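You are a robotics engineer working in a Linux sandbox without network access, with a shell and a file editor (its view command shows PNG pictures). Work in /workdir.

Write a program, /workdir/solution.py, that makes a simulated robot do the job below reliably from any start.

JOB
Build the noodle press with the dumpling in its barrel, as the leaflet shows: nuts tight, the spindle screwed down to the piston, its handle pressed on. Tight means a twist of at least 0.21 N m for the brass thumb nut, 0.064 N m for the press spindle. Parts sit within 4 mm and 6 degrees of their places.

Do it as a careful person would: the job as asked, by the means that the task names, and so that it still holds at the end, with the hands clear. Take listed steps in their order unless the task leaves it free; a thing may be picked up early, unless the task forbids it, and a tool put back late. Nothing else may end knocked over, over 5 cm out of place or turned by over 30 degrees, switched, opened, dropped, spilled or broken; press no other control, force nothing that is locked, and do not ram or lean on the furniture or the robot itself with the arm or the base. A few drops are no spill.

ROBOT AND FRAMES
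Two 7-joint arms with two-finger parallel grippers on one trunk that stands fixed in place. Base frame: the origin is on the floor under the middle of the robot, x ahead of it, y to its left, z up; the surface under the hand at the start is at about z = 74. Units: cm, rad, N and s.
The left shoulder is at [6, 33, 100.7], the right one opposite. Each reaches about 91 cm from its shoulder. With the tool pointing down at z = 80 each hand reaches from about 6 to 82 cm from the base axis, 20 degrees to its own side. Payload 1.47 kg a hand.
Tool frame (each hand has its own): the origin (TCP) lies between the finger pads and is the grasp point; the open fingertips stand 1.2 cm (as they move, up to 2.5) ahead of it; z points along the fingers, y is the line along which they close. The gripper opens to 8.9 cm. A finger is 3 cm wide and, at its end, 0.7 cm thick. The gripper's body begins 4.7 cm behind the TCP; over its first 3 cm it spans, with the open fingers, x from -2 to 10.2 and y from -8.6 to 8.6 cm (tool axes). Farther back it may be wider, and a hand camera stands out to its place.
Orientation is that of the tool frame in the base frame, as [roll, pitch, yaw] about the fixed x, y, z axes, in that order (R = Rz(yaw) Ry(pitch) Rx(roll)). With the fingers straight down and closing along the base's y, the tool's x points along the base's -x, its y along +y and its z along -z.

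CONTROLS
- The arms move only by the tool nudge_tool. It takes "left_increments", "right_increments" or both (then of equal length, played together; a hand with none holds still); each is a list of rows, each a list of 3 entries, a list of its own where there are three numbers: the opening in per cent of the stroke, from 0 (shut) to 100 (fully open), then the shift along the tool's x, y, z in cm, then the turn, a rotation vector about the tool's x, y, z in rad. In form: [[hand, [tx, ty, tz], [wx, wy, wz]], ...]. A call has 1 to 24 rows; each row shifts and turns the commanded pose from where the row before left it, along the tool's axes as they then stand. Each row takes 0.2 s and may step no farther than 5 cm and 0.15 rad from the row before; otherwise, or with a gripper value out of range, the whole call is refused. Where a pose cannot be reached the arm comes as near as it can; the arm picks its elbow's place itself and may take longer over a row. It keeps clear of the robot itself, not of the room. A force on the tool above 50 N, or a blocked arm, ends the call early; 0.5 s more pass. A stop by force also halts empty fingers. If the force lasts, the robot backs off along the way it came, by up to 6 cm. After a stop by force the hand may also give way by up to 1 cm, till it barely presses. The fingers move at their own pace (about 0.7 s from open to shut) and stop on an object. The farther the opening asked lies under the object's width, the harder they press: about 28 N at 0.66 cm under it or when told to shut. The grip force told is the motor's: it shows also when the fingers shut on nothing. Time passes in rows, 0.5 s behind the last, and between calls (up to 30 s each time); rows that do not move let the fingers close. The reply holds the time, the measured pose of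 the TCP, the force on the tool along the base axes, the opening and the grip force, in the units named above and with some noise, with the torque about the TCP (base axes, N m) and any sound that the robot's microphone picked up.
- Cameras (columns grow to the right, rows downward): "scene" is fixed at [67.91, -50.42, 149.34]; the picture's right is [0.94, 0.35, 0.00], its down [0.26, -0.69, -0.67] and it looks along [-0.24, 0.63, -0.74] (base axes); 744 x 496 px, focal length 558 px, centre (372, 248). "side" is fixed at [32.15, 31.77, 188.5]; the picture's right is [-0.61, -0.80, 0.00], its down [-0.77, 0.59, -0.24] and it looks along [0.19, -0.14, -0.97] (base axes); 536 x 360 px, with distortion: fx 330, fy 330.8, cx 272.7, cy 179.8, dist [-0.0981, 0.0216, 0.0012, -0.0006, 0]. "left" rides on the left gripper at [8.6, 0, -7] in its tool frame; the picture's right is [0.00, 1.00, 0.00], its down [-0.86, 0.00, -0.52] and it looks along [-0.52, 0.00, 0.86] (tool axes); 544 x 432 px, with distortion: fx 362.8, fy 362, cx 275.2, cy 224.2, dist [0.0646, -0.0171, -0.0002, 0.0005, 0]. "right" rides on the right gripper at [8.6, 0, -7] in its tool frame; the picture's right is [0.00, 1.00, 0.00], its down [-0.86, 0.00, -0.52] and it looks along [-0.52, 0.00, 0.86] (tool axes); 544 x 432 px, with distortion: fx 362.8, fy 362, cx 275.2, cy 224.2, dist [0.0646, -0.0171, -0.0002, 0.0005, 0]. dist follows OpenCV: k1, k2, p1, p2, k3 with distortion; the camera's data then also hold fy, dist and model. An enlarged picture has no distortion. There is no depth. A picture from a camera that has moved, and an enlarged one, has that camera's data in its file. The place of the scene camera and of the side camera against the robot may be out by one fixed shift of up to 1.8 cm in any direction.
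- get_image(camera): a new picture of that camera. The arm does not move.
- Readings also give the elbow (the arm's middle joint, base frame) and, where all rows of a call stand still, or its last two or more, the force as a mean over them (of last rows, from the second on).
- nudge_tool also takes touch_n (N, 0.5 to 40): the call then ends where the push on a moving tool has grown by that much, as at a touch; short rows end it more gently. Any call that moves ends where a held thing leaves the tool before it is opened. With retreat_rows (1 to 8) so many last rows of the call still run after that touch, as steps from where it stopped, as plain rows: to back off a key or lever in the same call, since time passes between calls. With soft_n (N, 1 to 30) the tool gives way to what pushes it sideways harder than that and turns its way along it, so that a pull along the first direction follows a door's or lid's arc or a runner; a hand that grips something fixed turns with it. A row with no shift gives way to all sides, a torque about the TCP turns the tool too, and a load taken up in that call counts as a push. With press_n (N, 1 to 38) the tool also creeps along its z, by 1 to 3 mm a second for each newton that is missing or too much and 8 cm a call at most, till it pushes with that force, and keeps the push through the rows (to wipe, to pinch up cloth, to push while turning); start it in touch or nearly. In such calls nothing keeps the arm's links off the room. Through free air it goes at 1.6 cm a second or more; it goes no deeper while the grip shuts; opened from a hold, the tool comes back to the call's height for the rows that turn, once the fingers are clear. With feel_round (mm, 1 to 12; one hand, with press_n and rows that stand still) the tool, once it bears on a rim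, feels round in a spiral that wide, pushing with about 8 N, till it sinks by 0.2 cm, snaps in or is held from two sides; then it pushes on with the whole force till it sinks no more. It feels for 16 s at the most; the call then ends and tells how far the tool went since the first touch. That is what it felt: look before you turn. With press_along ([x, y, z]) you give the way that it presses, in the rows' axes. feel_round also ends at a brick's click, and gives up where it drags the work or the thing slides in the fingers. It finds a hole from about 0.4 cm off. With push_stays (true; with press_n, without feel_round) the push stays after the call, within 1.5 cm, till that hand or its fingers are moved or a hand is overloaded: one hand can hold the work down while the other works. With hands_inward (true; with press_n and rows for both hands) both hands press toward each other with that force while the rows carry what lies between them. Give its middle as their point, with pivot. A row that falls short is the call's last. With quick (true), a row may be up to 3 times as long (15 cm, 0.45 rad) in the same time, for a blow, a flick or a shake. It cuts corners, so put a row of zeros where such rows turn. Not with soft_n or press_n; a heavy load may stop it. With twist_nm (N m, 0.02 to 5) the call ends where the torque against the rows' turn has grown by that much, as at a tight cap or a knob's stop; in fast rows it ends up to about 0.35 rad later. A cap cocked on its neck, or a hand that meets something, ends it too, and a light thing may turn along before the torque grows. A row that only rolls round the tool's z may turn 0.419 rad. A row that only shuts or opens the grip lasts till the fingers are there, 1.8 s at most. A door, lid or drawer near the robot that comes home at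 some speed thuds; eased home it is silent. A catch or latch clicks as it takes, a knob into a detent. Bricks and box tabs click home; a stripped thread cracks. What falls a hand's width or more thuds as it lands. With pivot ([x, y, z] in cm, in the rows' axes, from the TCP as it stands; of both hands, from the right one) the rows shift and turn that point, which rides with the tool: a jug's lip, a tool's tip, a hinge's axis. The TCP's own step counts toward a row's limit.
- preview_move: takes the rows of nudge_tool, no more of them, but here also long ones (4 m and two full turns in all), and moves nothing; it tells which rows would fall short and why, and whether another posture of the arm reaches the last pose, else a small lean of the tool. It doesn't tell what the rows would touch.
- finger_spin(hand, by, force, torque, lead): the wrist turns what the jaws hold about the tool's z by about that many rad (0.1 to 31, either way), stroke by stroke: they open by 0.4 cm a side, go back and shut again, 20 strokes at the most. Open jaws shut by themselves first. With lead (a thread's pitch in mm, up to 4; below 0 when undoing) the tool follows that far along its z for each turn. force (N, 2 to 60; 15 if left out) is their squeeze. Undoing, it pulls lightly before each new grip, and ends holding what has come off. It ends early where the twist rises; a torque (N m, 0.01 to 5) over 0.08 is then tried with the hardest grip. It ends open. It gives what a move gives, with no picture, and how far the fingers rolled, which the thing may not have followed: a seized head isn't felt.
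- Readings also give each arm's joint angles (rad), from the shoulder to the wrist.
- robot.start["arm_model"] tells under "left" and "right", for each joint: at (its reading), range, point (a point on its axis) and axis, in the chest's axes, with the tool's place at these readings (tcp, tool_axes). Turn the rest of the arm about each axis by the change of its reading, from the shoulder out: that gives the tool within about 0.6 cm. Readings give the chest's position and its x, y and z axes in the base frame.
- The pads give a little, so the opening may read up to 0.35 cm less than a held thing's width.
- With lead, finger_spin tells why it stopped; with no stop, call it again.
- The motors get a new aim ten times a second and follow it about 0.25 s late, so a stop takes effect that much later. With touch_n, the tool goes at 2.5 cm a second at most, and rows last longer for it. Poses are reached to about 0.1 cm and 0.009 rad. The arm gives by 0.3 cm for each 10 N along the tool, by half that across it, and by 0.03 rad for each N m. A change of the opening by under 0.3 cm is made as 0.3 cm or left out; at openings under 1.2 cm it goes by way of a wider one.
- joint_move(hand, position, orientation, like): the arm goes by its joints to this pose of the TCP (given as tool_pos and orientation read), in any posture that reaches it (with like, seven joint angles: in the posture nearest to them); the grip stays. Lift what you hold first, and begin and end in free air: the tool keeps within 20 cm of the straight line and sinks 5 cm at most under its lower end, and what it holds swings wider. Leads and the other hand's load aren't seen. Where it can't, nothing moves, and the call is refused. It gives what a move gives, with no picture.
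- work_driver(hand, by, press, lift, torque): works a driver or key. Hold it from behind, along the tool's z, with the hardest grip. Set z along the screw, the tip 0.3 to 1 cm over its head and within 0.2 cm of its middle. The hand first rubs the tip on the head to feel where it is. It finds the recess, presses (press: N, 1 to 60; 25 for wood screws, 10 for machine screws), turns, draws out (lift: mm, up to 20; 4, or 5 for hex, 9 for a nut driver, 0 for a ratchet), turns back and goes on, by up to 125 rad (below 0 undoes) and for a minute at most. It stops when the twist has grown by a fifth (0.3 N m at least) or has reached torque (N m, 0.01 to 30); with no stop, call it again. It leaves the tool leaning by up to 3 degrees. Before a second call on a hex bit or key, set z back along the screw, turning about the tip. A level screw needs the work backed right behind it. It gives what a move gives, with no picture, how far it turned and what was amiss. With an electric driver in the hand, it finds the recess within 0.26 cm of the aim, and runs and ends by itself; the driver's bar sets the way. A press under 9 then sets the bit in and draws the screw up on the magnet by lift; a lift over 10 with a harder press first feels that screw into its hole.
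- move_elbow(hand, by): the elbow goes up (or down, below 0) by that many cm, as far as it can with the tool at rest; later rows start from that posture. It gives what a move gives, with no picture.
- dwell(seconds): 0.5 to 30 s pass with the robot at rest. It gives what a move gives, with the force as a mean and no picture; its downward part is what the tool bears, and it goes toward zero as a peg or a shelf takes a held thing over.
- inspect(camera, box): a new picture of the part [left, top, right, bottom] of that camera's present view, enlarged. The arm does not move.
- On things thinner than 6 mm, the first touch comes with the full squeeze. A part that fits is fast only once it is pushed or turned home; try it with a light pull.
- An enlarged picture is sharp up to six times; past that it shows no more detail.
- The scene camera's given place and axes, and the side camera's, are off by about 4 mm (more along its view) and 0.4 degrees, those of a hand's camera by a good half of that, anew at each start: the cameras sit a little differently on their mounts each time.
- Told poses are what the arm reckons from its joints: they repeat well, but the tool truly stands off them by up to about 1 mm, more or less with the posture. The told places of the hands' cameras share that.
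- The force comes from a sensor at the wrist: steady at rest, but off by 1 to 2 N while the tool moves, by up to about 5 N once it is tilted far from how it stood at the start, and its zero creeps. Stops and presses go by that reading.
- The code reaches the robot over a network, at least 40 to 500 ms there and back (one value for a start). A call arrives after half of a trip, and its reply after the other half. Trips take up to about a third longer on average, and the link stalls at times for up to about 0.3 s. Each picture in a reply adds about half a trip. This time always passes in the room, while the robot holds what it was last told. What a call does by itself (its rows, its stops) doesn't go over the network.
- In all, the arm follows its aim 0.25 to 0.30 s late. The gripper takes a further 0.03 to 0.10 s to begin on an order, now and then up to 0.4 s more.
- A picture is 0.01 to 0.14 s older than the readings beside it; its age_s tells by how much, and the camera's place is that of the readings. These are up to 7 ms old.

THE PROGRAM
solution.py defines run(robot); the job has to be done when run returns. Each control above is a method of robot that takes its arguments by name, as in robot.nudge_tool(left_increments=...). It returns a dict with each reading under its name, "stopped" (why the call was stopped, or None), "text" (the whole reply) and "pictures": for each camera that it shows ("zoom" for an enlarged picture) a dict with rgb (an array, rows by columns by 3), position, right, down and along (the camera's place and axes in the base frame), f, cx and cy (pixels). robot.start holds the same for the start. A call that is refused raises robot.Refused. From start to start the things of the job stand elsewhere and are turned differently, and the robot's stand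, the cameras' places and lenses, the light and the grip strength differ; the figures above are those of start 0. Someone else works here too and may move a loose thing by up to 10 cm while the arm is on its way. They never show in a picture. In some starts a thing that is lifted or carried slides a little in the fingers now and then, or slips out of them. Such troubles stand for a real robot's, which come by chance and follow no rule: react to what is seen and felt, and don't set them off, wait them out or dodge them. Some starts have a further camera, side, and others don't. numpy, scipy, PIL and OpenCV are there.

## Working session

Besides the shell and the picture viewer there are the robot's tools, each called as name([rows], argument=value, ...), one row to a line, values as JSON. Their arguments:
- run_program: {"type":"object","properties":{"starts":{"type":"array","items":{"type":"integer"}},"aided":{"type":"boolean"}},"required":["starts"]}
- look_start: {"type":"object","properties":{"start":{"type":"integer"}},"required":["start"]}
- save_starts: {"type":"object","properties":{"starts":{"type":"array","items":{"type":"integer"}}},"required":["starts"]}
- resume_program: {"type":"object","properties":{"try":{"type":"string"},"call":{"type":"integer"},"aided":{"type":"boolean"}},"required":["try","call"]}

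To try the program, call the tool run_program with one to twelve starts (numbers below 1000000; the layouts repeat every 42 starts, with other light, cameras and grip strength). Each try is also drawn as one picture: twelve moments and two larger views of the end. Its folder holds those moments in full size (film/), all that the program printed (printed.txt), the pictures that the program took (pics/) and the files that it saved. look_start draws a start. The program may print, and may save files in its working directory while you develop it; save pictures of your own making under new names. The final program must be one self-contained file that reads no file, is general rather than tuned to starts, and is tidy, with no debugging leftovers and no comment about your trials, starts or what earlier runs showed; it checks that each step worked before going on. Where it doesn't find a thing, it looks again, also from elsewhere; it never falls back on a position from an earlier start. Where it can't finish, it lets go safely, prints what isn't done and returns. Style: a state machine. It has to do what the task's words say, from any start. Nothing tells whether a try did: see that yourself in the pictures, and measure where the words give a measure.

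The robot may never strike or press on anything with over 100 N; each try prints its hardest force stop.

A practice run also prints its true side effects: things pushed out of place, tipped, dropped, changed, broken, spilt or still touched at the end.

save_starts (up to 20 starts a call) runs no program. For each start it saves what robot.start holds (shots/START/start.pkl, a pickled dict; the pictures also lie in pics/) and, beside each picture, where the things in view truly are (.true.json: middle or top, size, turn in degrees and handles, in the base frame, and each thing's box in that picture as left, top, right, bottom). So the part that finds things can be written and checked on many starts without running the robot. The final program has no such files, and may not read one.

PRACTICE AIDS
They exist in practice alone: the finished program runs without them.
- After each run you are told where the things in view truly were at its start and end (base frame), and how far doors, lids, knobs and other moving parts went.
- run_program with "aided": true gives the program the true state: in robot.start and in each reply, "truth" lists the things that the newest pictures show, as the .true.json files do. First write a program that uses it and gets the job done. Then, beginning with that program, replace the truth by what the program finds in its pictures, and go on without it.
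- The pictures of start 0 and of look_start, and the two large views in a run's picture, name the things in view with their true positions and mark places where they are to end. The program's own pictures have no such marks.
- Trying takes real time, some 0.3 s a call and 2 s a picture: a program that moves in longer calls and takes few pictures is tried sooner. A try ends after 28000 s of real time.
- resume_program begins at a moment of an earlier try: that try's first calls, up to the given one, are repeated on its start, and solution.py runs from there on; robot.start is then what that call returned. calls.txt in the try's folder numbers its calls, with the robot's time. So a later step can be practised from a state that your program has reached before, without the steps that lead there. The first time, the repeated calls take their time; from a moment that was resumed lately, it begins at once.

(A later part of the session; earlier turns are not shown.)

```bash
cd /workdir; sed -n 135,619p src/f_job.py
```

```text
    def missing(self):
        found = [body.kind for body in self.scene.bodies]
        return [kind for kind, count in [("foot", 1)] + [(step.kind, step.count) for step in LEAFLET]
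                if found.count(kind) < count]

    def take_stock(self, views):
        """Finds the trays and the parts in both hands' views, and corrects the cameras' poses by them."""
        scene, every = self.scene, sum(views.values(), [])
        scene.loose, scene.press, scene.holders = [], [], []
        for kinds, reach in ((("foot", "dish", "plate", "cup", "barrel", "dumpling", "piston", "yoke", "nut"), 0.7),
                             (("leg", "sleeve", "spindle", "handle"), 0.3)):
            scene.trays = find_trays(every, (54, 18), (40, 76))
            if not scene.trays:
                return
            found = [each for kind in kinds for each in self.candidates(every, kind)]
            for score, body in sorted(found, key=first, reverse=True):
                if score > FAINT and body.kind in self.missing() and scene.is_free(body, 0.15):
                    (scene.press if body.kind == "foot" else scene.loose).append(body)
            for arm in self.arms:
                own = [Group([body], [0.5, 0.5, 0, 0, 0, 0.05 * bool(body.shape.period)])
                       for body in scene.bodies if self.surveyor(body.pose.p) is arm]
                arm.mount = fit(views[arm], own, reach, scene.bodies, MOUNT_PLAY)
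        for body in scene.press:
            body.pose = upright(body.pose.p, wrap(body.pose.yaw, THIRD))
        scene.holders = [Body(STANDS[body.kind], upright([*body.pose.p[:2], TRAY]))
                         for body in scene.loose if body.kind in STANDS]

    def candidates(self, views, kind):
        """Places where the views show a part standing: the foot on the table, the others on the trays."""
        def floor(places):
            depth, tray = self.scene.depth(places), TRAY + 0.1 * (kind in IN_HOLDERS)
            return np.where(depth < -5, TABLE, np.nan) if kind == "foot" else np.where(depth > 1, tray, np.nan)

        most = 2 if kind == "foot" else 4 + STEPS[kind].count
        found = search(views, kind, Pose(), (54, 18), (34, 70), floor, most, self.scene.bodies)
        for _, body in found if kind in IN_HOLDERS else ():
            body.pose = upright(body.pose.p, max(self.scene.trays, key=lambda tray: tray.depth(body.pose.p)).pose.yaw)
        return found

    # --------------------------------------------------------------------- fetching a part

    def choose(self):
        if not self.todo:
            return State.FINISH
        if self.part not in self.scene.loose:
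            self.part = min((body for body in self.scene.loose if body.kind == self.step.kind),
                            key=lambda body: norm(body.pose.p - self.scene.press[0].pose.p))
        planner = plan_righting if self.part.is_toppled else plan_for
        self.plan = planner(self.arms, self.step, self.part, self.scene, list(filter(None, self.failed)))
        return State.REACH

    def reach(self):
        arm, part, scene = self.plan.arm, self.part, self.scene
        arm.grip(self.step.opening)
        for height, step in ((3, 0.3), (0, 0.15)):
            self.travel(arm, self.plan.take.near(part.pose) + height * UP)
            seen = follow_sliding([arm.look()], [part], step, 4, scene.loose + scene.press)
            if seen <= (FAINT if part.kind in IN_HOLDERS or part.is_toppled else CLEAR):
                raise Trouble("it is not where it was")
        return State.GRASP

    def come_in(self, grasp):
        """Brings the open fingers round the part, feeling for anything in their way."""
        arm, near, goal = self.arm, grasp.near(self.part.pose), self.part.pose @ grasp.pose
        arm.follow([near, *arm.between(near, goal, 0.5)], touch_n=7)
        if norm(arm.pose.p - goal.p) > 0.3:
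            raise Trouble("the fingers met something on their way in")

    def is_held(self):
        """Whether the part is between the fingers: by the feel, or by sight if it is too soft for that."""
        arm, step = self.arm, self.step
        if abs(arm.width - step.width) > 0.3 + 0.15 * step.width:
            return False
        return arm.reading("gripper_force") > 0.55 or step.kind == "dumpling" and is_pale([arm.look()], self.part)

    def check_hold(self):
        if not self.is_held():
            raise Trouble("it is not in the fingers")

    def grasp(self):
        arm, self.origin = self.arm, self.part.pose
        self.come_in(self.plan.take)
        if self.step.squeeze:   # the fingers stop beside a soft part first, so as not to hit it at speed
            arm.grip(self.step.width + 0.25)
        arm.grip(self.step.squeeze)
        self.check_hold()
        arm.take(self.part)
        arm.hold.p[1] = self.plan.take.pose.inverse().p[1]
        arm.move(arm.pose + 3.5 * UP, step=0.8)
        self.check_hold()
        return State.PUT_DOWN if self.plan.spot else State.ALIGN

    def see_load(self):
        """Takes a view, and corrects the held part's pose by it: it may have slid down or along the pads."""
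        self.check_hold()
        arm, view = self.arm, self.arm.look()
        if self.step.kind == "dumpling":    # squeezed, it no longer has its drawn shape
            return view
        along = polar(1, heading(arm.pose.R[:, 1]) + math.pi / 2)
        slides = [Pose(shift * along) for shift in np.arange(-1.6, 1.7, 0.2)]
        slides += [Pose(-shift * UP) for shift in np.arange(0.2, self.step.overlap, 0.15) if not self.step.probes]
        if self.step.kind == "leg" and self.plan in self.failed:    # meeting something may have tilted it
            pads = arm.pose @ Pose((fingertip(self.step.width) - 1.5) * UP)
            slides += [pads @ Pose(R=rot([0, tilt, 0])) @ pads.inverse() for tilt in np.arange(-0.2, 0.2, 0.015)]
        play = [0.2, 0.1, 0.1, 0.03, 0.02, 0.003] if self.step.kind == "dish" else [0.2, 0.05, 0.03, 0.003, 0.02, 0.003]
        before = arm.load.pose.R
        track([view], [arm.load], arm.pose, play, slides, 0.2, 0.1, self.scene.press)
        if self.step.kind == "leg" and norm(rotvec(before.T @ arm.load.pose.R)) < 0.022:
            arm.load.pose = Pose(arm.load.pose.p, before)   # seen from above, so small a tilt is unsure
        arm.take(arm.load)
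        return view

    def put_down(self):
        arm, part, spot = self.arm, self.part, self.plan.spot
        self.travel(arm, self.plan.tool(spot) + 4.5 * UP)
        self.see_load()
        arm.move(self.plan.tool(spot) + 3.1 * UP)
        arm.creep(-3.6 * UP, 5, 0.15)
        self.let_go()
        if not part.is_toppled:
            part.pose = upright(part.pose.p, part.pose.yaw)
        part.pose = part.pose + (spot(part.shape.skin)[:, 2].min() - part.skin[:, 2].min()) * UP
        self.failed.append(None)
        return State.CHOOSE if len(self.failed) <= PATIENCE else State.GIVE_UP

    def let_go(self):
        """Opens the fingers and draws them back along their axis."""
        arm = self.arm
        arm.load, arm.asked = None, self.step.opening
        arm.nudge([(STILL, STILL)] * 2 + [(-self.step.back / 4 * UP, STILL)] * 4)

    # ---------------------------------------------------------------------- building it in

    def gap(self):
        """How far the part is above its place."""
        return self.part.pose.p[2] - self.scene.place(self.step).p[2]

    def hover(self, height, aside=Pose()):
        """The tool pose that holds the part that far above where it meets its guide."""
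        return self.plan.tool(self.scene.place(self.step) @ aside) + (self.step.entry + height) * UP

    def lower(self, gap, touch, pace):
        """Lowers the held part to that gap, or until it meets that force."""
        if self.gap() > gap:
            self.arm.creep((gap - self.gap()) * UP, touch, pace)
        self.check_hold()

    def see_place(self, view):
        """Corrects the poses of the press and of the part's guides; tells whether the press is there."""
        if not self.see_press([view]):
            return False
        guides, frame = self.scene.guides(self.step), upright(self.scene.press[0].pose.p)
        if guides[0].kind != "foot":
            fit([view], [Group(guides, [0.05, 0.05, 0, 0, 0, 0.002], frame)], 0.25, self.scene.bodies)
        return True

    def align(self):
        arm, scene, hover = self.arm, self.scene, self.hover(3.5 + self.step.sag)
        shifts = sorted(itertools.product((0, -3), (0, 3, -3, 6, -6), (0, 3)), key=norm)
        tools = [hover + (hover.R @ [x, y, 0] * [1, 1, 0] + z * UP) for x, y, z in shifts]
        self.travel(arm, lookout(arm, tools, scene.aims(self.step), scene) or hover)
        if not self.see_place(self.see_load()):
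            return State.FIND_PRESS
        self.travel(arm, self.hover(0.9), step=0.4, touch_n=7)
        view = self.see_load()
        if visible(scene.aims(self.step), view, scene.bodies).mean() > 0.2 and not self.see_place(view):
            raise Trouble("the press does not show")
        return State.SEAT

    def has_entered(self):
        return self.gap() < self.step.entry - min(self.step.entry, 0.9) / 2

    def feel_way(self, asides):
        """Tries the held part at poses beside its place until it goes in; tells whether it did."""
        arm, points = self.arm, self.scene.obstacles(self.part)
        for aside in asides:
            over = self.hover(1.1, aside)
            lifted = arm.pose + (over.p[2] - arm.pose.p[2]) * UP
            if abs(aside.yaw) > 0.1 and (clearance(points, over, arm.width) < 0.5 or arm.slack([over])[0] < 0):
                continue
            if not arm.follow([lifted, *arm.between(lifted, over), self.hover(0.5, aside)], touch_n=7):
                self.lower(max(self.step.entry - 0.9, 0) - 0.1, 5, 0.1)
                if self.step.kind == "leg" and not self.has_entered():
                    poses = [arm.swung(angle) for angle in WIGGLE]
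                    arm.press_down(2.5, list(itertools.compress(poses, arm.slack(poses) > -0.1)))
            self.check_hold()
            if self.has_entered():
                return True
        return False

    def seat(self):
        step, asides = self.step, NEAR + WIDE
        if step.kind in ("plate", "yoke"):
            asides = NEAR + [upright(yaw=-0.02), upright(yaw=0.02)] + WIDE
        elif step.kind == "leg" and self.failed.count(self.plan) % 2:   # its square peg may be turned
            asides = [aside @ upright(yaw=turn) for aside in NEAR[:4] for turn in (0.39, 0.78, -0.78, -0.39)]
        self.link.heard.clear()
        if not self.feel_way(asides):
            raise Trouble("it does not go in")
        for _ in range(3):
            if self.gap() > 1:
                self.lower(0.7, 10, 0.5)
        for depth, push in [(0.6 + push / 30, push) for push in step.pushes] or [(0, 4)]:
            self.lower(-depth, push, 0.1)
            if self.gap() < 0.25:
                break
        if not -0.45 < self.gap() < min(max(step.entry - 0.9, 0.45), 3.7):
            raise Trouble("it does not come to rest in its place")
        if step.kind == "leg":
            self.free_peg()
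        return State.RELEASE

    def free_peg(self):
        """Turns a leg's square peg to one end of its play and back to the middle, where it does not bind."""
        self.arm.follow([self.arm.swung(angle) + -0.2 * UP for angle in (0, 0.1, 0.1, 0.043, 0.043, 0.043)])

    def release(self):
        scene, part = self.scene, self.part
        self.let_go()
        part.pose = scene.place(self.step)
        if part.kind == "dumpling":
            part.pose.p[2] = scene.built("barrel")[0].pose.p[2]
        scene.loose.remove(part)
        scene.press.append(part)
        return State.CHECK

    def inspect_press(self, aims):
        """Views of the press from where the hand sees the most of some points."""
        arm, stations = self.arm, itertools.product((24, 32), (0, 15, 30, -15), (0, 40, -40, 80, -80, 120, -120))
        tools = [arm.viewpoint(aims.mean(0), turn, lean, distance) for distance, lean, turn in stations]
        tools.sort(key=lambda tool: norm(tool.p - arm.pose.p) + 10 * abs(arm.turn(tool) - arm.turn(arm.pose)))
        return self.look_from(arm, lookout(arm, tools, aims, self.scene)) or [arm.look()]

    def is_snapped(self):
        return self.part.kind == "handle" and "snap" in self.link.heard

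    def is_in_place(self, body, views):
        """Whether the views show a part upright in its place; a leg that they miss gets a second look."""
        found, others = Body(body.kind, body.pose), [other for other in self.scene.bodies if other is not body]
        if body.kind == "leg":
            seen = follow_leaning(views, found, others) or follow_leaning(
                self.look_round(self.arm, body.middle, [(50, 0, 38), (-50, 0, 38)]), found, others)
            return seen > 0 and found.pose.tilt < 0.04
        fit(views, [Group([found], [0.3, 0.3, 0.3, 0.04, 0.04, 0])], 0.5, others)
        if max(likeness([view], [found], others) or 0 for view in views) < LIKELY:
            return False
        if body.kind == "dumpling":
            return is_pale(views[1:], found, in_brass=True)
        off = found.middle - body.middle
        return self.is_snapped() or (norm(off[:2]) < 0.39 and abs(off[2]) < 0.55 and found.pose.tilt < 0.09)

    def check(self):
        part, scene, legs = self.part, self.scene, self.scene.built("leg")
        crown = part.skin[part.shape.skin[:, 2] > part.shape.height - 0.1] + 0.1 * UP
        views = [self.arm.look(), *self.inspect_press(np.r_[crown, *[[leg.top + UP] * 4 for leg in legs]])]
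        if not self.see_press(views):
            return State.FIND_PRESS
        for body in legs[::-1] if part.kind == "leg" else [part]:
            if not self.is_in_place(body, views):
                self.part = body
                scene.press.remove(body)
                scene.loose.append(body)
                raise Trouble("it is not in its place")
        if self.step.thread:
            return State.SCREW
        return State.PRESS if part.kind == "handle" and not self.is_snapped() else self.done()

    def done(self):
        self.todo.pop(0)
        self.failed = []
        return State.CHOOSE

    # ------------------------------------------------------------------------ making it fast

    def screw(self):
        part, step, thread = self.part, self.step, self.step.thread
        arm, run = plan_strokes(self.arms, step, part.pose, self.scene.obstacles(part))
        arm.grip(step.opening)
        self.travel(arm, run[0].near(part.pose))
        if not self.see_press([arm.look()]):
            return State.FIND_PRESS
        self.come_in(run[0])
        home = self.scene.press[0].pose.p[2] + thread.home
        turned, stopped, tight = 0.0, False, False
        while not tight:
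            if turned > 70:
                raise Trouble("it does not get tight")
            idle = arm.reading("ft_torque")[2]
            arm.grip(0)
            self.check_hold()
            before = arm.turn(arm.pose)
            if stopped:
                stopped, tight = False, self.withstands(idle + thread.tight + 0.07)
            else:
                stopped = self.stroke(run, part.pose.p[2] - home < 1.2 * thread.pitch)
            angle = before - arm.turn(arm.pose)
            turned += angle
            part.pose.p[2] = max(home, part.pose.p[2] - angle * thread.pitch / (2 * math.pi))
            if not tight:
                arm.grip(step.opening)
                self.swing_back(run)
        if part.pose.p[2] - home > 0.4 * (step.seat - thread.home):
            raise Trouble("it jams before it is down")
        self.let_go()
        part.pose.p[2] = home
        return self.done()

    def stroke(self, run, slowly):
        """Turns the held part clockwise as far as the wrist goes; tells whether the twist stopped it."""
        arm, thread, span = self.arm, self.step.thread, rad(15) * (len(run) - 1)
        sink, twist = -(0.1 + span * thread.pitch / (4 * math.pi)) * UP, thread.tight + 0.13
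        if run[0].lean:
            poses = [self.part.pose @ grasp.pose + sink for grasp in run]
            return arm.follow([pose for a, b in zip([arm.pose, *poses], poses) for pose in arm.between(a, b)],
                              twist_nm=twist)
        count = math.ceil(span / (0.13 if slowly else 0.3))
        arm.nudge([(sink @ arm.pose.R, STILL)])
        return arm.nudge([(STILL, span / count * UP)] * count, twist_nm=twist)

    def withstands(self, twist):
        """Turns the held part on by small steps; tells whether the twist, read at rest, gets that high."""
        arm, axis = self.arm, upright(self.part.pose.p)
        step = arm.pose.inverse() @ axis @ upright(yaw=-0.1) @ axis.inverse() @ arm.pose
        for _ in range(9):
            arm.nudge([(step.p, rotvec(step.R))])
            if arm.reading("ft_torque")[2] >= twist:
                return True
        return False

    def swing_back(self, run):
        """Brings the open fingers back to the start of a stroke."""
        arm, poses = self.arm, [self.part.pose @ grasp.pose for grasp in reversed(run)]
        if run[0].lean:
            arm.move(*[pose for pose in poses[:-1] if arm.turn(pose) > arm.turn(arm.pose)], poses[-1])
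        else:
            angle = arm.turn(poses[-1]) - arm.turn(arm.pose)
            count = max(1, math.ceil(angle / 0.4))
            arm.nudge([(STILL, -angle / count * UP)] * count)
            arm.follow([poses[-1]])

    def press(self):
        """Presses on the handle's hub with the shut fingers until it snaps on."""
        arm, tools = self.arm, [self.part.pose @ grasp.pose for grasp in grasps(self.step, (0, 10, -10, 20, -20))]
        tools = [Pose(self.part.top + 1.5 * UP - fingertip(0) * tool.R[:, 2], tool.R) for tool in tools]
        arm.grip(0)
        self.travel(arm, next((tool for tool, slack in zip(tools, arm.slack(tools)) if slack > 0), tools[0]))
        if arm.creep(-2.3 * UP, 6, 0.1):
            for force in (22, 30, 38):
                if not self.is_snapped():
                    arm.press_down(force, [arm.pose] * 12)
        arm.move(arm.pose + 4 * UP)
        arm.grip(self.step.opening)
        if not self.is_snapped():
            raise Trouble("it does not snap on")
        return State.CHECK

    # ----------------------------------------------------------------------------- trouble

    def recover(self):
        arm, part, step, scene = self.arm, self.part, self.step, self.scene
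        over = arm.load and norm((part.pose.p - scene.place(step).p)[:2]) < 1.5
        if arm.load and self.is_held():
            if over and self.gap() < step.entry + 3:
                arm.move(arm.pose + (step.entry + 3.5 - self.gap()) * UP, step=0.8)
            if len(self.failed) > PATIENCE:
                return State.GIVE_UP
            if not step.probes and self.failed.count(self.plan) > 1:
                self.plan = Plan(arm, self.plan.take, self.plan.take, self.origin)
            return State.PUT_DOWN if self.plan.spot else State.GAUGE if step.probes and over else State.ALIGN
        if over:
            return State.RELEASE
        if arm.load:
            arm.load, part.pose = None, upright([*part.pose.p[:2], TRAY], part.pose.yaw)
        if clearance(scene.obstacles(), arm.pose, arm.width) < SAFE:
            self.let_go()
        if len(self.failed) > PATIENCE:
            return State.GIVE_UP
        return State.CHECK if part in scene.press else State.SEARCH

    def search(self):
        """Looks closely at one hint after another, until the lost part shows clearly."""
        best = (LIKELY, None)
        for spot in self.hints():
            best = max([best, *self.sightings(self.look_closely(spot), spot, 3)], key=first)
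            if best[0] > CLEAR:
                break
        if not best[1]:
            raise Trouble("it is nowhere to be seen")
        self.part.pose = best[1].pose
        return State.CHOOSE

    def searcher(self, spot):
        """The arm that is nearest to a spot, with its fingers out of the picture."""
        arm = min(self.arms, key=lambda arm: norm(spot - arm.shoulder))
        arm.grip(STROKE)
        return arm

    def hints(self):
        """Spots where the lost part may be: round where it was last, then round the trays and the press."""
        part, scene, tried = self.part, self.scene, []
        for pose, span in [(part.pose, 16), *((each.pose, 26) for each in scene.trays + scene.press[:1])]:
            centre = np.array([*pose.p[:2], TRAY])
            views = self.look_round(self.searcher(centre), centre, [(70, 10, 42), (-70, 10, 42), (0, 30, 40)])
            found = sorted(self.sightings(views, centre, span), key=first, reverse=True)
            spots = [body.middle for score, body in found if score > FAINT]
            if part.kind == "nut":
                spots[:0] = brassy_spots(views, centre, span, [body for body in scene.bodies if body is not part])
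            fresh = (spot for spot in spots if all(norm(spot - other) > 2.5 for other in tried))
            for spot in itertools.islice(fresh, 3):
                tried.append(spot)
                yield spot

    def look_closely(self, spot):
        """Views of a spot from two sides, from as near as the part's size and the things round it allow."""
        arm, shape, views = self.searcher(spot), self.part.shape, []
        near, aims = 15 + max(2 * shape.radius, shape.height), spot + [polar(1, angle, 0.5) for angle in range(6)]
        for side in (1, -1):
            stations = itertools.product((0, 6, 14), (0, 15, 30, -15), (50, 20, 90, 130))
            tools = [arm.viewpoint(spot, side * turn, lean, near + more) for more, lean, turn in stations]
            views += self.look_from(arm, lookout(arm, tools, aims, self.scene))
        return views

    def sightings(self, views, centre, span):
        """Where the lost part may be round centre, standing, lying, propped up or stuck: (likeness, body)."""
        part, scene, found = self.part, self.scene, []
        scene.loose.remove(part)
        for rest in (upright(yaw=part.pose.yaw), *(part.shape.resting(rad(tilt)) for tilt in self.step.falls)):
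            for flat, body in search(views, part.kind, rest, centre, (span, span), scene.floor, 5, scene.bodies):
                askew = Body(part.kind, body.pose)
                propped = follow_leaning(views, askew, scene.bodies) and follow_leaning(views, askew, scene.bodies)
                doubt = 0.05 * body.is_toppled + (propped > flat) * np.clip(scene.sunk(askew) - 0.1, 0, 0.2)
                score, body = max((flat, body), (propped - 0.05, askew), key=first)
                if scene.is_free(body, -0.5 if score > 0.6 else -0.1):
                    found.append((score - doubt, body))
        stuck = Body(part.kind, part.pose)
        if (score := follow_leaning(views, stuck, scene.bodies)) > CLEAR:
            found.append((score, stuck))
        scene.loose.append(part)
        return found

    def find_press(self):
        scene = self.scene
        views = self.look_round(self.arm, scene.press[0].pose.p, [(0, 20, 48), (60, 10, 48), (-60, 10, 48)])
        for step, count in ((0.8, 15), (0.4, 3)):
            self.see_press(views, step, count)
        raise Trouble("the press has been moved" if self.see_press(views) else "the press is nowhere to be seen")

    def gauge(self):
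        arm, step, place = self.arm, self.step, self.scene.place(self.step)
        arm.hold = self.plan.take.pose.inverse()
        points, spots = self.scene.obstacles(arm.load), [place @ Pose(probe) for probe in step.probes]
        spot = max(spots, key=lambda spot: clearance(points, self.plan.tool(spot), arm.width))
        self.travel(arm, self.plan.tool(spot) + (step.entry + 3.5) * UP)
        if not arm.creep(-(step.entry + 4) * UP, 5, 0.12):
            raise Trouble("its lower end meets nothing")
        self.check_hold()
        arm.load.pose = arm.load.pose + (spot.p[2] - arm.load.pose.p[2]) * UP
        arm.take(arm.load)
        arm.move(arm.pose + (step.entry + 3.5) * UP)
        return State.ALIGN

    # ----------------------------------------------------------------------------- the end

    def finish(self):
        print("The noodle press is built.")
        for arm in self.arms:
            self.park(arm)
        return State.END

    def give_up(self):
        print("Not done:", ", ".join(step.kind for step in self.todo))
        arm = self.arm
        if arm and arm.load:
            with contextlib.suppress(Trouble):
                self.travel(arm, self.origin @ arm.hold.inverse() + 4.5 * UP)
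            arm.creep((TABLE - 0.5 - arm.load.pose.p[2]) * UP, 5, 0.2)
            self.let_go()
        for arm in self.arms:
            self.park(arm)
        return State.END


def run(robot):
    Job(robot).run()
```

```bash
cd /workdir; cat src/e_plan.py; cat src/d_arm.py
```

```text
# ---------------------------------------------------------------------------- planning

SAFE = 2.2   # the gap that a travelling hand keeps to everything
IN_HOLDERS = ("leg", "spindle")


class Scene:
    """What is known to stand on the table."""

    def __init__(self):
        self.trays = []
        self.loose = []     # parts that are still to be built in
        self.press = []     # the foot, and the parts on it in their order
        self.holders = []

    @property
    def bodies(self):
        return self.loose + self.press + self.holders

    def built(self, kind):
        return [body for body in self.press if body.kind == kind]

    def depth(self, points):
        """How far inside a tray points lie."""
        return np.max([tray.depth(points) for tray in self.trays], 0)

    def floor(self, places):
        """The height at which a part comes to lie that falls on places; not a number on the leaflet."""
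        on_leaflet = np.max([tray.pose.local(places)[:, 0] - tray.half[0] for tray in self.trays], 0) > 1.5
        on_foot = norm((places - self.press[0].pose.p)[:, :2], axis=1) < 9
        heights = [TRAY, TABLE + STEPS["dish"].seat, np.nan]
        return np.select([self.depth(places) > 0, on_foot, on_leaflet], heights, TABLE)

    def sunk(self, body):
        """How far a body seems to reach into the trays or the table."""
        return (np.where(self.depth(body.skin) > 1, TRAY, TABLE) - body.skin[:, 2]).max()

    def is_free(self, body, gap):
        """Whether a body keeps that gap to all else that is known; below zero they may touch."""
        others = self.loose + self.press + ([] if body.kind in STANDS else self.holders)
        return all(norm(a.middle - b.middle) > 1 and a.shape.distance(a.pose.local(b.skin)).min() > gap
                   for other in others if other is not body
                   and norm(other.middle - body.middle) < 25 for a, b in ((body, other), (other, body)))

    def obstacles(self, *but):
        """Points on all but some bodies, on the trays' rims, and on the leaflet that leans behind them."""
        points = [body.skin for body in self.bodies if body not in but]
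        for tray in self.trays:
            sheet = grid((15, 0), (15, 40), 2.0, 0).reshape(-1, 3)
            sheet = np.c_[tray.half[0] + 2.5 + 0.45 * sheet[:, 0], sheet[:, 1], TABLE + sheet[:, 0]]
            points += [tray.rim, tray.pose(sheet)]
        return np.concatenate(points or [np.zeros((1, 3))])

    def guides(self, step):
        """The bodies that the step's next part goes on or in."""
        guides, number = self.built(step.guide), len(self.built(step.kind))
        return guides[number:number + 1] if len(guides) == step.count else guides

    def place(self, step):
        """Where the step's next part is let go."""
        foot, guides = self.press[0].pose, self.guides(step)
        middle, yaw = np.mean([guide.top for guide in guides], 0), foot.yaw
        if step.kind == "leg":
            taken = [round(heading(foot.local(leg.pose.p)) / THIRD) % 3 for leg in self.built("leg")]
            socket = min({0, 1, 2}.difference(taken))
            middle, yaw = foot(CORNERS[socket]), yaw + socket * THIRD
        elif len(guides) == 3:
            yaw += np.mean([wrap(heading(leg.top - middle) - yaw, THIRD) for leg in guides])
        return upright([*middle[:2], foot.p[2] + step.seat], yaw)

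    def aims(self, step):
        """The points of the guides that the step's next part meets first."""
        points = np.concatenate([guide.skin for guide in self.guides(step)])
        gaps = SHAPES[step.kind].distance((self.place(step) + step.entry * UP).local(points))
        return points[gaps < gaps.min() + 0.5] + 0.1 * UP

    def spots(self, part):
        """Free places on the trays where a part can be put down, nearest to the press first."""
        places = np.concatenate([tray.pose(grid((0, 0), tray.half - part.shape.radius - 2, 2.5, TRAY).reshape(-1, 3))
                                 for tray in self.trays])
        for body in self.bodies:
            if body is not part:
                places = places[norm((places - body.middle)[:, :2], axis=1) > body.shape.radius + part.shape.radius + 3]
        return sorted(places, key=lambda place: norm(place - self.press[0].pose.p))


def clearance(points, tool, width):
    """The gap between a hand and the nearest of some points, up to 3 cm."""
    boxes, local = hand_boxes(width), tool.local(points)
    local = local[((local > boxes.min((0, 1)) - 3) & (local < boxes.max((0, 1)) + 3)).all(1)]
    outside = np.maximum(boxes[:, 0, None] - local, local - boxes[:, 1, None])
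    return norm(np.maximum(outside, 0), axis=-1).min(initial=3.0)


def lowest(tool, width):
    """The height of a hand's lowest corner."""
    boxes = hand_boxes(width)
    return tool.p[2] + (boxes * tool.R[2]).min(1).sum(1).min()


def room(arm, points, tool):
    """The gap round a hand and its load at a tool pose, up to 3 cm."""
    gaps = [clearance(points, tool, arm.width), lowest(tool, arm.width) - TRAY]
    if arm.load:
        shape, pose = arm.load.shape, tool @ arm.hold + -STEPS[arm.load.kind].sag * UP
        local = pose.local(points)
        local = local[((local > shape.skin.min(0) - 3) & (local < shape.skin.max(0) + 3)).all(1)]
        gaps += [shape.distance(local).min(initial=3.0), pose(shape.skin)[:, 2].min() - TRAY]
    return min(gaps)


def lookout(arm, tools, aims, scene):
    """The tool pose from which a hand sees the most of some points, the earlier ones preferred."""
    points, others = scene.obstacles(arm.load), [body for body in scene.press if body is not arm.load]
    best = (-math.inf, None)
    for k, (tool, slack) in enumerate(zip(tools, arm.slack(tools))):
        if slack > 0 and room(arm, points, tool) > SAFE:
            load = [Body(arm.load.kind, tool @ arm.hold)] if arm.load else []
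            worth = visible(aims, arm.last_view.at(tool), others + load).mean() - 0.2 * k / len(tools)
            best = max(best, (worth, tool), key=first)
    return best[1]


def route(arm, goal, scene):
    """Poses that take an arm and its load up, across and down to goal, clear of everything."""
    start, gap = arm.pose, functools.partial(room, arm, scene.obstacles(arm.load))

    @functools.cache
    def passable(a, b, margin):
        poses = [a, *arm.between(a, b, 1.8 * margin)]
        if norm((a.p - b.p)[:2]) < 1 and norm(rotvec(a.R.T @ b.R)) < 0.1:
            margin = min(gap(a), gap(b), margin) - 0.4
        return all(gap(pose) >= margin for pose in poses) and (arm.slack(poses[1:]) > -0.15).all()

    rises = (0, 2, 5, 9, 13, 18, 24)
    line = arm.between(start, goal, 1.0)
    middle = line[len(line) // 2]
    inward = polar(1, arm.azimuth(middle.p) + math.pi)
    vias = [[middle + pull * inward + (z - middle.p[2]) * UP] for pull in (0, 10, 20) for z in (96, 102, 107, 113)]
    ways = [[up, *via, over, goal] for up, via, over in itertools.product(
        [start + rise * UP for rise in rises], [[], *vias], [goal + rise * UP for rise in rises])]
    ways.sort(key=lambda way: norm(np.diff([pose.p for pose in [start, *way]], axis=0), axis=1).sum())
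    for margin, way in itertools.product((SAFE, SAFE / 2), ways):
        if all(passable(a, b, margin) for a, b in zip([start, *way], way)):
            return way
    raise NoWay(f"the {arm.hand} hand finds no free way")


@dataclass
class Grasp:
    """A tool pose in a part's frame. Grasps of one family hold the part alike."""
    pose: Pose
    lean: float
    facing: float
    family: tuple
    back: float     # how far along its axis the hand comes in

    def near(self, pose):
        """The tool pose before the hand comes in on a part in that pose."""
        return pose @ self.pose @ Pose(-self.back * UP)


def grasps(step, leans):
    """The ways to hold a step's part."""
    shape, reach = SHAPES[step.kind], fingertip(step.width)
    period = 90 if step.kind == "leg" else round(math.degrees(shape.period)) or 15
    facings = {"plate": range(30, 360, 60), "handle": (90, 270)}.get(step.kind, range(0, 360, 15))
    inset = min(1.5, step.overlap / 2)
    for lean, facing in itertools.product(leans, facings):
        R = tool_axes(rad(facing), rad(lean))
        pads = (step.tips - inset * R[2, 2] + 1.5 * abs(R[2, 0])) * UP
        if step.kind == "plate":
            pads = pads + polar(3.93, rad(facing + (90 if facing % 120 == 90 else -90)))
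        elif step.kind == "dish":
            R = tool_axes(rad(facing), roll=-math.copysign(DISH_WALL, lean))
            pads = polar(4.26, heading(-R[:, 2]), step.tips) - inset * R[:, 2]
        yield Grasp(Pose(pads - (reach - inset) * R[:, 2], R), lean, rad(facing), (lean, facing % period), step.back)


def side_grasps(step, lying, turn):
    """The ways to hold a part that lies in that pose, such that the hand can tip it up by turn degrees."""
    for facing, lean, aside in itertools.product((0, 180), range(-35, 56, 10), (0, 0.6, -0.6, 1.25, -1.25)):
        R = tool_axes(rad(facing), rad(lean))
        pads = lying((step.tips + step.overlap / 2) * UP) + aside * R[:, 0]
        depth = min(step.overlap / 2, (pads[2] - 1.5 * abs(R[2, 0]) - 0.2) / -R[2, 2])
        if depth > 0.2 and -35 <= lean + (-turn if facing else turn) <= 55:
            tool = Pose(pads + (depth - fingertip(step.width)) * R[:, 2], R)
            cost = abs(lean) / 60 + 0.4 * abs(aside) + 2 * max(0.5 - depth, 0)
            yield cost, Grasp(lying.inverse() @ tool, lean, 0.0, (facing, lean), step.back)


def efforts(arm, step, tools, points, above):
    """How hard it is for an arm to come in to tool poses and to rise that far; infinite where it cannot."""
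    ways, costs = [[tool, tool @ Pose(-step.back * UP), tool + above * UP] for tool in tools], []
    for (tool, near, _), slack in zip(ways, arm.slack(sum(ways, [])).reshape(-1, 3).min(1)):
        gap = min(clearance(points, each, step.opening) for each in (tool, near)) if slack > 0 else 0
        cost = (3 * max(0.5 - slack, 0) + 2 * max(1.2 - gap, 0) - 0.2 * gap
                + 0.15 * abs(arm.turn(tool)) + 0.01 * norm(tool.p - arm.shoulder))
        costs.append(cost if gap > 0.15 else math.inf)
    return np.array(costs)


def easiest(arm, step, pose, points, above):
    """For each family, the arm's easiest (cost, grasp) on a part in a pose, also when that far above it."""
    options, best = list(grasps(step, step.leans)), {}
    for grasp, cost in zip(options, efforts(arm, step, [pose @ grasp.pose for grasp in options], points, above)):
        cost += abs(grasp.lean) / 30
        if cost < best.get(grasp.family, (math.inf,))[0]:
            best[grasp.family] = (cost, grasp)
    return best


@dataclass(eq=False)
class Plan:
    """An arm takes a part with one grasp, so that it has the other where it lets go."""
    arm: Arm
    take: Grasp
    put: Grasp
    spot: Pose = None   # where the part is put down; None: it goes on the press

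    def tool(self, place):
        """The tool pose that brings the held part to a place."""
        return place @ upright(yaw=self.put.facing - self.take.facing) @ self.arm.hold.inverse()


def bad_luck(failed, arm, family):
    """The cost of trying again what has failed."""
    return 0.4 * sum(plan.arm is arm and plan.take.family == family for plan in failed)


def plan_for(arms, step, part, scene, failed):
    """The easiest way to get a part to the press, by way of a free spot if no arm reaches both."""
    def pairs(takes, puts):
        return [(takes[arm][family][0] + puts[arm][family][0] + bad_luck(failed, arm, family),
                 arm, takes[arm][family][1], puts[arm][family][1])
                for arm in takes for family in takes[arm].keys() & puts[arm].keys()]

    def options(pose, above):
        return {arm: easiest(arm, step, pose, points, above) for arm in arms}

    points, place = scene.obstacles(part, *scene.built("barrel")), scene.place(step)
    over = max(body.top[2] for body in scene.press) + SAFE - place.p[2] if step.kind != "leg" else 6
    takes, puts = options(part.pose, 6 + step.sag), options(place, over + step.sag)
    if direct := pairs(takes, puts):
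        return Plan(*min(direct, key=first)[1:])
    for spot in scene.spots(part)[:40:2] if step.kind not in IN_HOLDERS else ():
        spot = upright(spot, part.pose.yaw)
        there = options(spot, 6)
        if pairs(there, puts) and (relays := pairs(takes, there)):
            return Plan(*min(relays, key=first)[1:], spot)
    raise Trouble(f"no hand can bring the {step.kind} to the press")


def plan_righting(arms, step, part, scene, failed):
    """The easiest way to put a toppled part down so that it falls upright, else to lay it handier.

    One that is upside down is first laid on its side.
    """
    tilt, places, around = part.pose.tilt, scene.spots(part), np.arange(12) * math.pi / 6
    lying, (tip, spins) = part.shape.resting(tilt), (90, around) if tilt > 2.8 else (70, [0.0])
    part.pose = Pose(part.pose.p, rot(heading(part.pose.R[:, 2]) * UP) @ lying.R)
    stands = [upright(place, yaw) for place in places[::len(places) // 16 + 1] for yaw in around]
    here, there = scene.obstacles(), scene.obstacles(part)
    handy = min(side_grasps(step, lying, tip), key=first)[1]
    for turn in (tip, 0) if stands else ():
        spots, options = [stand @ part.shape.resting(tilt - rad(turn)) for stand in stands], []
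        for arm, (cost, put) in itertools.product(arms, side_grasps(step, lying, turn)):
            takes = [replace(put, pose=upright(yaw=spin) @ put.pose, facing=spin) for spin in spins]
            taking = efforts(arm, step, [part.pose @ take.pose for take in takes], here, 6)
            cost += max(TRAY - lowest(spots[0] @ put.pose, step.width), 0) + bad_luck(failed, arm, put.family)
            options.append((cost + taking.min(), arm, takes[taking.argmin()], put))
        for _, arm, take, put in sorted((each for each in options if each[0] < math.inf), key=first)[:8]:
            putting = sum(efforts(arm, step, [spot @ grasp.pose for spot in spots], there, 6)
                          for grasp in ([put] if turn else [put, handy]))
            if putting.min() < math.inf:
                return Plan(arm, take, put, spots[putting.argmin()])
    raise Trouble(f"no hand can stand the {step.kind} up again")


def plan_strokes(arms, step, pose, points):
    """The arm that turns a threaded part the farthest in a stroke, and its grasps from start to end."""
    for lean in (0, 5, 10, 15):
        runs = []
        for arm in arms:
            options = sorted(grasps(step, [lean]), key=lambda grasp: -arm.turn(pose @ grasp.pose))
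            tools = [pose @ grasp.pose for grasp in options]
            slacks = np.minimum(arm.slack(tools), arm.slack([grasp.near(pose) for grasp in options]))
            usable = [slack > 0 and clearance(points, tool, step.opening) > 0.5 for slack, tool in zip(slacks, tools)]
            runs += [(arm, [grasp for _, grasp in run])
                     for good, run in itertools.groupby(zip(usable, options), first) if good]
        arm, run = max(runs, key=lambda each: len(each[1]), default=(None, []))
        if len(run) > 5:
            return arm, run
    raise Trouble(f"no hand can turn the {step.kind}")


# -------------------------------------------------------------------------------- arms

STROKE = 8.89   # the fingers' widest opening
STILL = [0.0, 0.0, 0.0]


class Trouble(Exception):
    """Something did not go as planned."""


class NoWay(Trouble):
    """A hand cannot get to a pose without coming too near to something."""


class Link:
    """The robot, its latest readings and the sounds that it has heard."""

    def __init__(self, robot):
        self.robot, self.reply, self.heard = robot, robot.start, set()

    def call(self, control, **arguments):
        try:
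            reply = getattr(self.robot, control)(**arguments)
        except self.robot.Refused as refusal:
            raise Trouble(f"{control} was refused: {refusal}") from refusal
        for sounds in re.findall(r"heard: (.*)", reply["text"]):
            self.heard.update(re.findall(r"\w+", sounds))
        self.reply = {**self.reply, "stopped": None, **reply}
        return self.reply


class Arm:
    """One arm with its hand, its camera and the part that it holds."""

    def __init__(self, link, hand):
        self.link, self.hand, self.side = link, hand, 1 if hand == "left" else -1
        start = link.robot.start
        chest, model = Pose(start["chest position"], np.array(start["chest axes"]).T), start["arm_model"][hand]
        self.zero, self.pivots = np.array(model["at"]), chest(model["point"])
        self.axes = np.array(model["axis"]) @ chest.R.T / norm(model["axis"], axis=1, keepdims=True)
        self.tool = chest @ Pose(model["tcp"], np.array(model["tool_axes"]).T)
        self.shoulder = self.pivots[0]
        self.parking = Pose([*(self.shoulder + polar(46, self.side * 0.6))[:2], 110], tool_axes(self.side * 0.6))
        self.mount = np.zeros(6)    # the correction of the camera's pose
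        self.asked = STROKE
        self.load = None            # the held Body
        self.hold = None            # and its pose in the tool frame
        self.last_view = self.view()

    def reading(self, name):
        return self.link.reply[f"{self.hand}_{name}"]

    @property
    def pose(self):
        return Pose(self.reading("tool_pos"), Rotation.from_euler("xyz", self.reading("orientation")).as_matrix())

    @property
    def width(self):
        return self.reading("width")

    def azimuth(self, point):
        return heading(point - self.shoulder)

    def turn(self, pose):
        """The side that the camera is on, from straight away from the shoulder."""
        return wrap(Pose(R=pose.R * [1, -1, -1]).yaw - self.azimuth(pose.p))

    def joints(self, poses):
        """Joint angles with the elbow up for tool poses; not a number where there are none."""
        p, R = np.array([pose.p for pose in poses]), np.array([pose.R for pose in poses])
        q = np.array([[-self.side * self.azimuth(pose.p), 0.2, 0, 1.8, 0, 1.2, self.side * self.turn(pose)]
                      for pose in poses])
        for _ in range(16):
            turned, shift, lines = np.tile(np.eye(3), (len(q), 1, 1)), np.zeros((len(q), 3)), []
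            for pivot, axis, angles in zip(self.pivots, self.axes, (q - self.zero).T):
                pivot, axis = turned @ pivot + shift, turned @ axis
                spin = rot(axis * angles[:, None])
                turned, shift = spin @ turned, np.einsum("nij,nj->ni", spin, shift - pivot) + pivot
                lines.append((pivot, axis))
            reached = turned @ self.tool.p + shift
            error = np.c_[(p - reached) / 30, rotvec(R @ (turned @ self.tool.R).transpose(0, 2, 1))]
            solved = norm(error, axis=1) < 0.004
            if solved.all():
                break
            rates = np.stack([np.c_[np.cross(axis, reached - pivot) / 30, axis] for pivot, axis in lines], 1)
            rates[:, 2] = 0
            change = np.linalg.solve(rates @ rates.transpose(0, 2, 1) + 3e-4 * np.eye(7), rates @ error[..., None])
            q += change[..., 0] / np.maximum(1, np.abs(change).max(1) / 0.4)
        return np.where(solved[:, None], q, np.nan)

    def slack(self, poses):
        """How far the joints stay from awkward angles at tool poses; below zero where they do not."""
        q = self.joints(poses).T
        return np.nan_to_num(np.min([q[3] - 0.62, 1.5 - np.abs(q[4]), q[5] - 0.2, 2.75 - np.abs(q[6])], 0), nan=-1)

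    def between(self, a, b, step=4.0):
        """Poses from a to b, a row apart, turning the way round that the wrist can."""
        yaw = self.turn(b) - self.turn(a) + wrap(self.azimuth(b.p) - self.azimuth(a.p))
        rest = rotvec(a.R.T @ rot(-yaw * UP) @ b.R)
        count = max(1, math.ceil(max(norm(b.p - a.p) / step, (abs(yaw) + norm(rest)) / 0.14)))
        return [Pose(a.p + t * (b.p - a.p), rot(t * yaw * UP) @ a.R @ rot(t * rest))
                for t in np.arange(1, count + 1) / count]

    def call(self, control, **arguments):
        """Works a control, keeps track of the load, and tells whether the call was cut short."""
        reply = self.link.call(control, **arguments)
        if self.load:
            self.load.pose = self.pose @ self.hold
        return bool(reply["stopped"])

    def nudge(self, steps, **options):
        """Plays (shift, turn) steps; tells whether they were cut short."""
        rows = [[100 * self.asked / STROKE, list(map(float, shift)), list(map(float, turn))] for shift, turn in steps]
        return any(self.call("nudge_tool", **{f"{self.hand}_increments": rows[k:k + 24]}, **options)
                   for k in range(0, len(rows), 24))

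    def follow(self, poses, **options):
        steps = [a.inverse() @ b for a, b in zip([self.pose, *poses], poses)]
        return self.nudge([(step.p, rotvec(step.R)) for step in steps], **options)

    def move(self, *goals, step=4.0, **options):
        """Goes through the goals in straight lines, and makes sure that it got there."""
        stops = [self.pose, *goals]
        stopped = self.follow([pose for a, b in zip(stops, goals) for pose in self.between(a, b, step)], **options)
        for _ in range(2):
            miss = self.pose.inverse() @ goals[-1]
            if norm(miss.p) < 0.25 and norm(rotvec(miss.R)) < 0.02:
                return
            if stopped or norm(miss.p) > 4:
                break
            stopped = self.follow(self.between(self.pose, goals[-1], 1.0))
        if stopped or norm(miss.p) > 1:
            raise Trouble(f"the {self.hand} hand fell short: {self.link.reply['stopped']}")

    def creep(self, shift, touch, step):
        """Shifts the hand until it meets a force; tells whether it did."""
        return self.follow(self.between(self.pose, self.pose + shift, step), touch_n=touch)

    def press_down(self, force, poses):
        """Keeps pushing downward with a force while it goes through some poses."""
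        self.follow(poses, press_n=force, press_along=(-UP @ self.pose.R).tolist())

    def swung(self, angle):
        """The tool pose that turns the load by an angle where it stands."""
        axis = upright(self.load.pose.p)
        return axis @ upright(yaw=angle) @ axis.inverse() @ self.pose

    def grip(self, width):
        self.asked = min(max(float(width), 0.0), STROKE)
        self.nudge([(STILL, STILL)])

    def take(self, body):
        self.load, self.hold = body, self.pose.inverse() @ body.pose

    def unwind(self):
        """Goes to the parking place by the joints, which brings the elbow up."""
        self.move(self.pose + max(0, self.parking.p[2] - self.pose.p[2]) * UP)
        self.call("joint_move", hand=self.hand, position=self.parking.p.tolist(),
                  orientation=Rotation.from_matrix(self.parking.R).as_euler("xyz").tolist(),
                  like=self.joints([self.parking])[0].tolist())

    def view(self):
        """The view in the latest reply."""
        return View(self.link.reply["pictures"][self.hand], self.pose, self.width, self.mount)

    def look(self):
        self.call("get_image", camera=self.hand)
        self.last_view = self.view()
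        return self.last_view

    def viewpoint(self, target, turn, lean, distance):
        """The tool pose from which the camera looks at target."""
        R = tool_axes(self.azimuth(target) + rad(turn), rad(lean))
        return Pose(target - R @ (CAMERA + distance * SIGHT), R)
```

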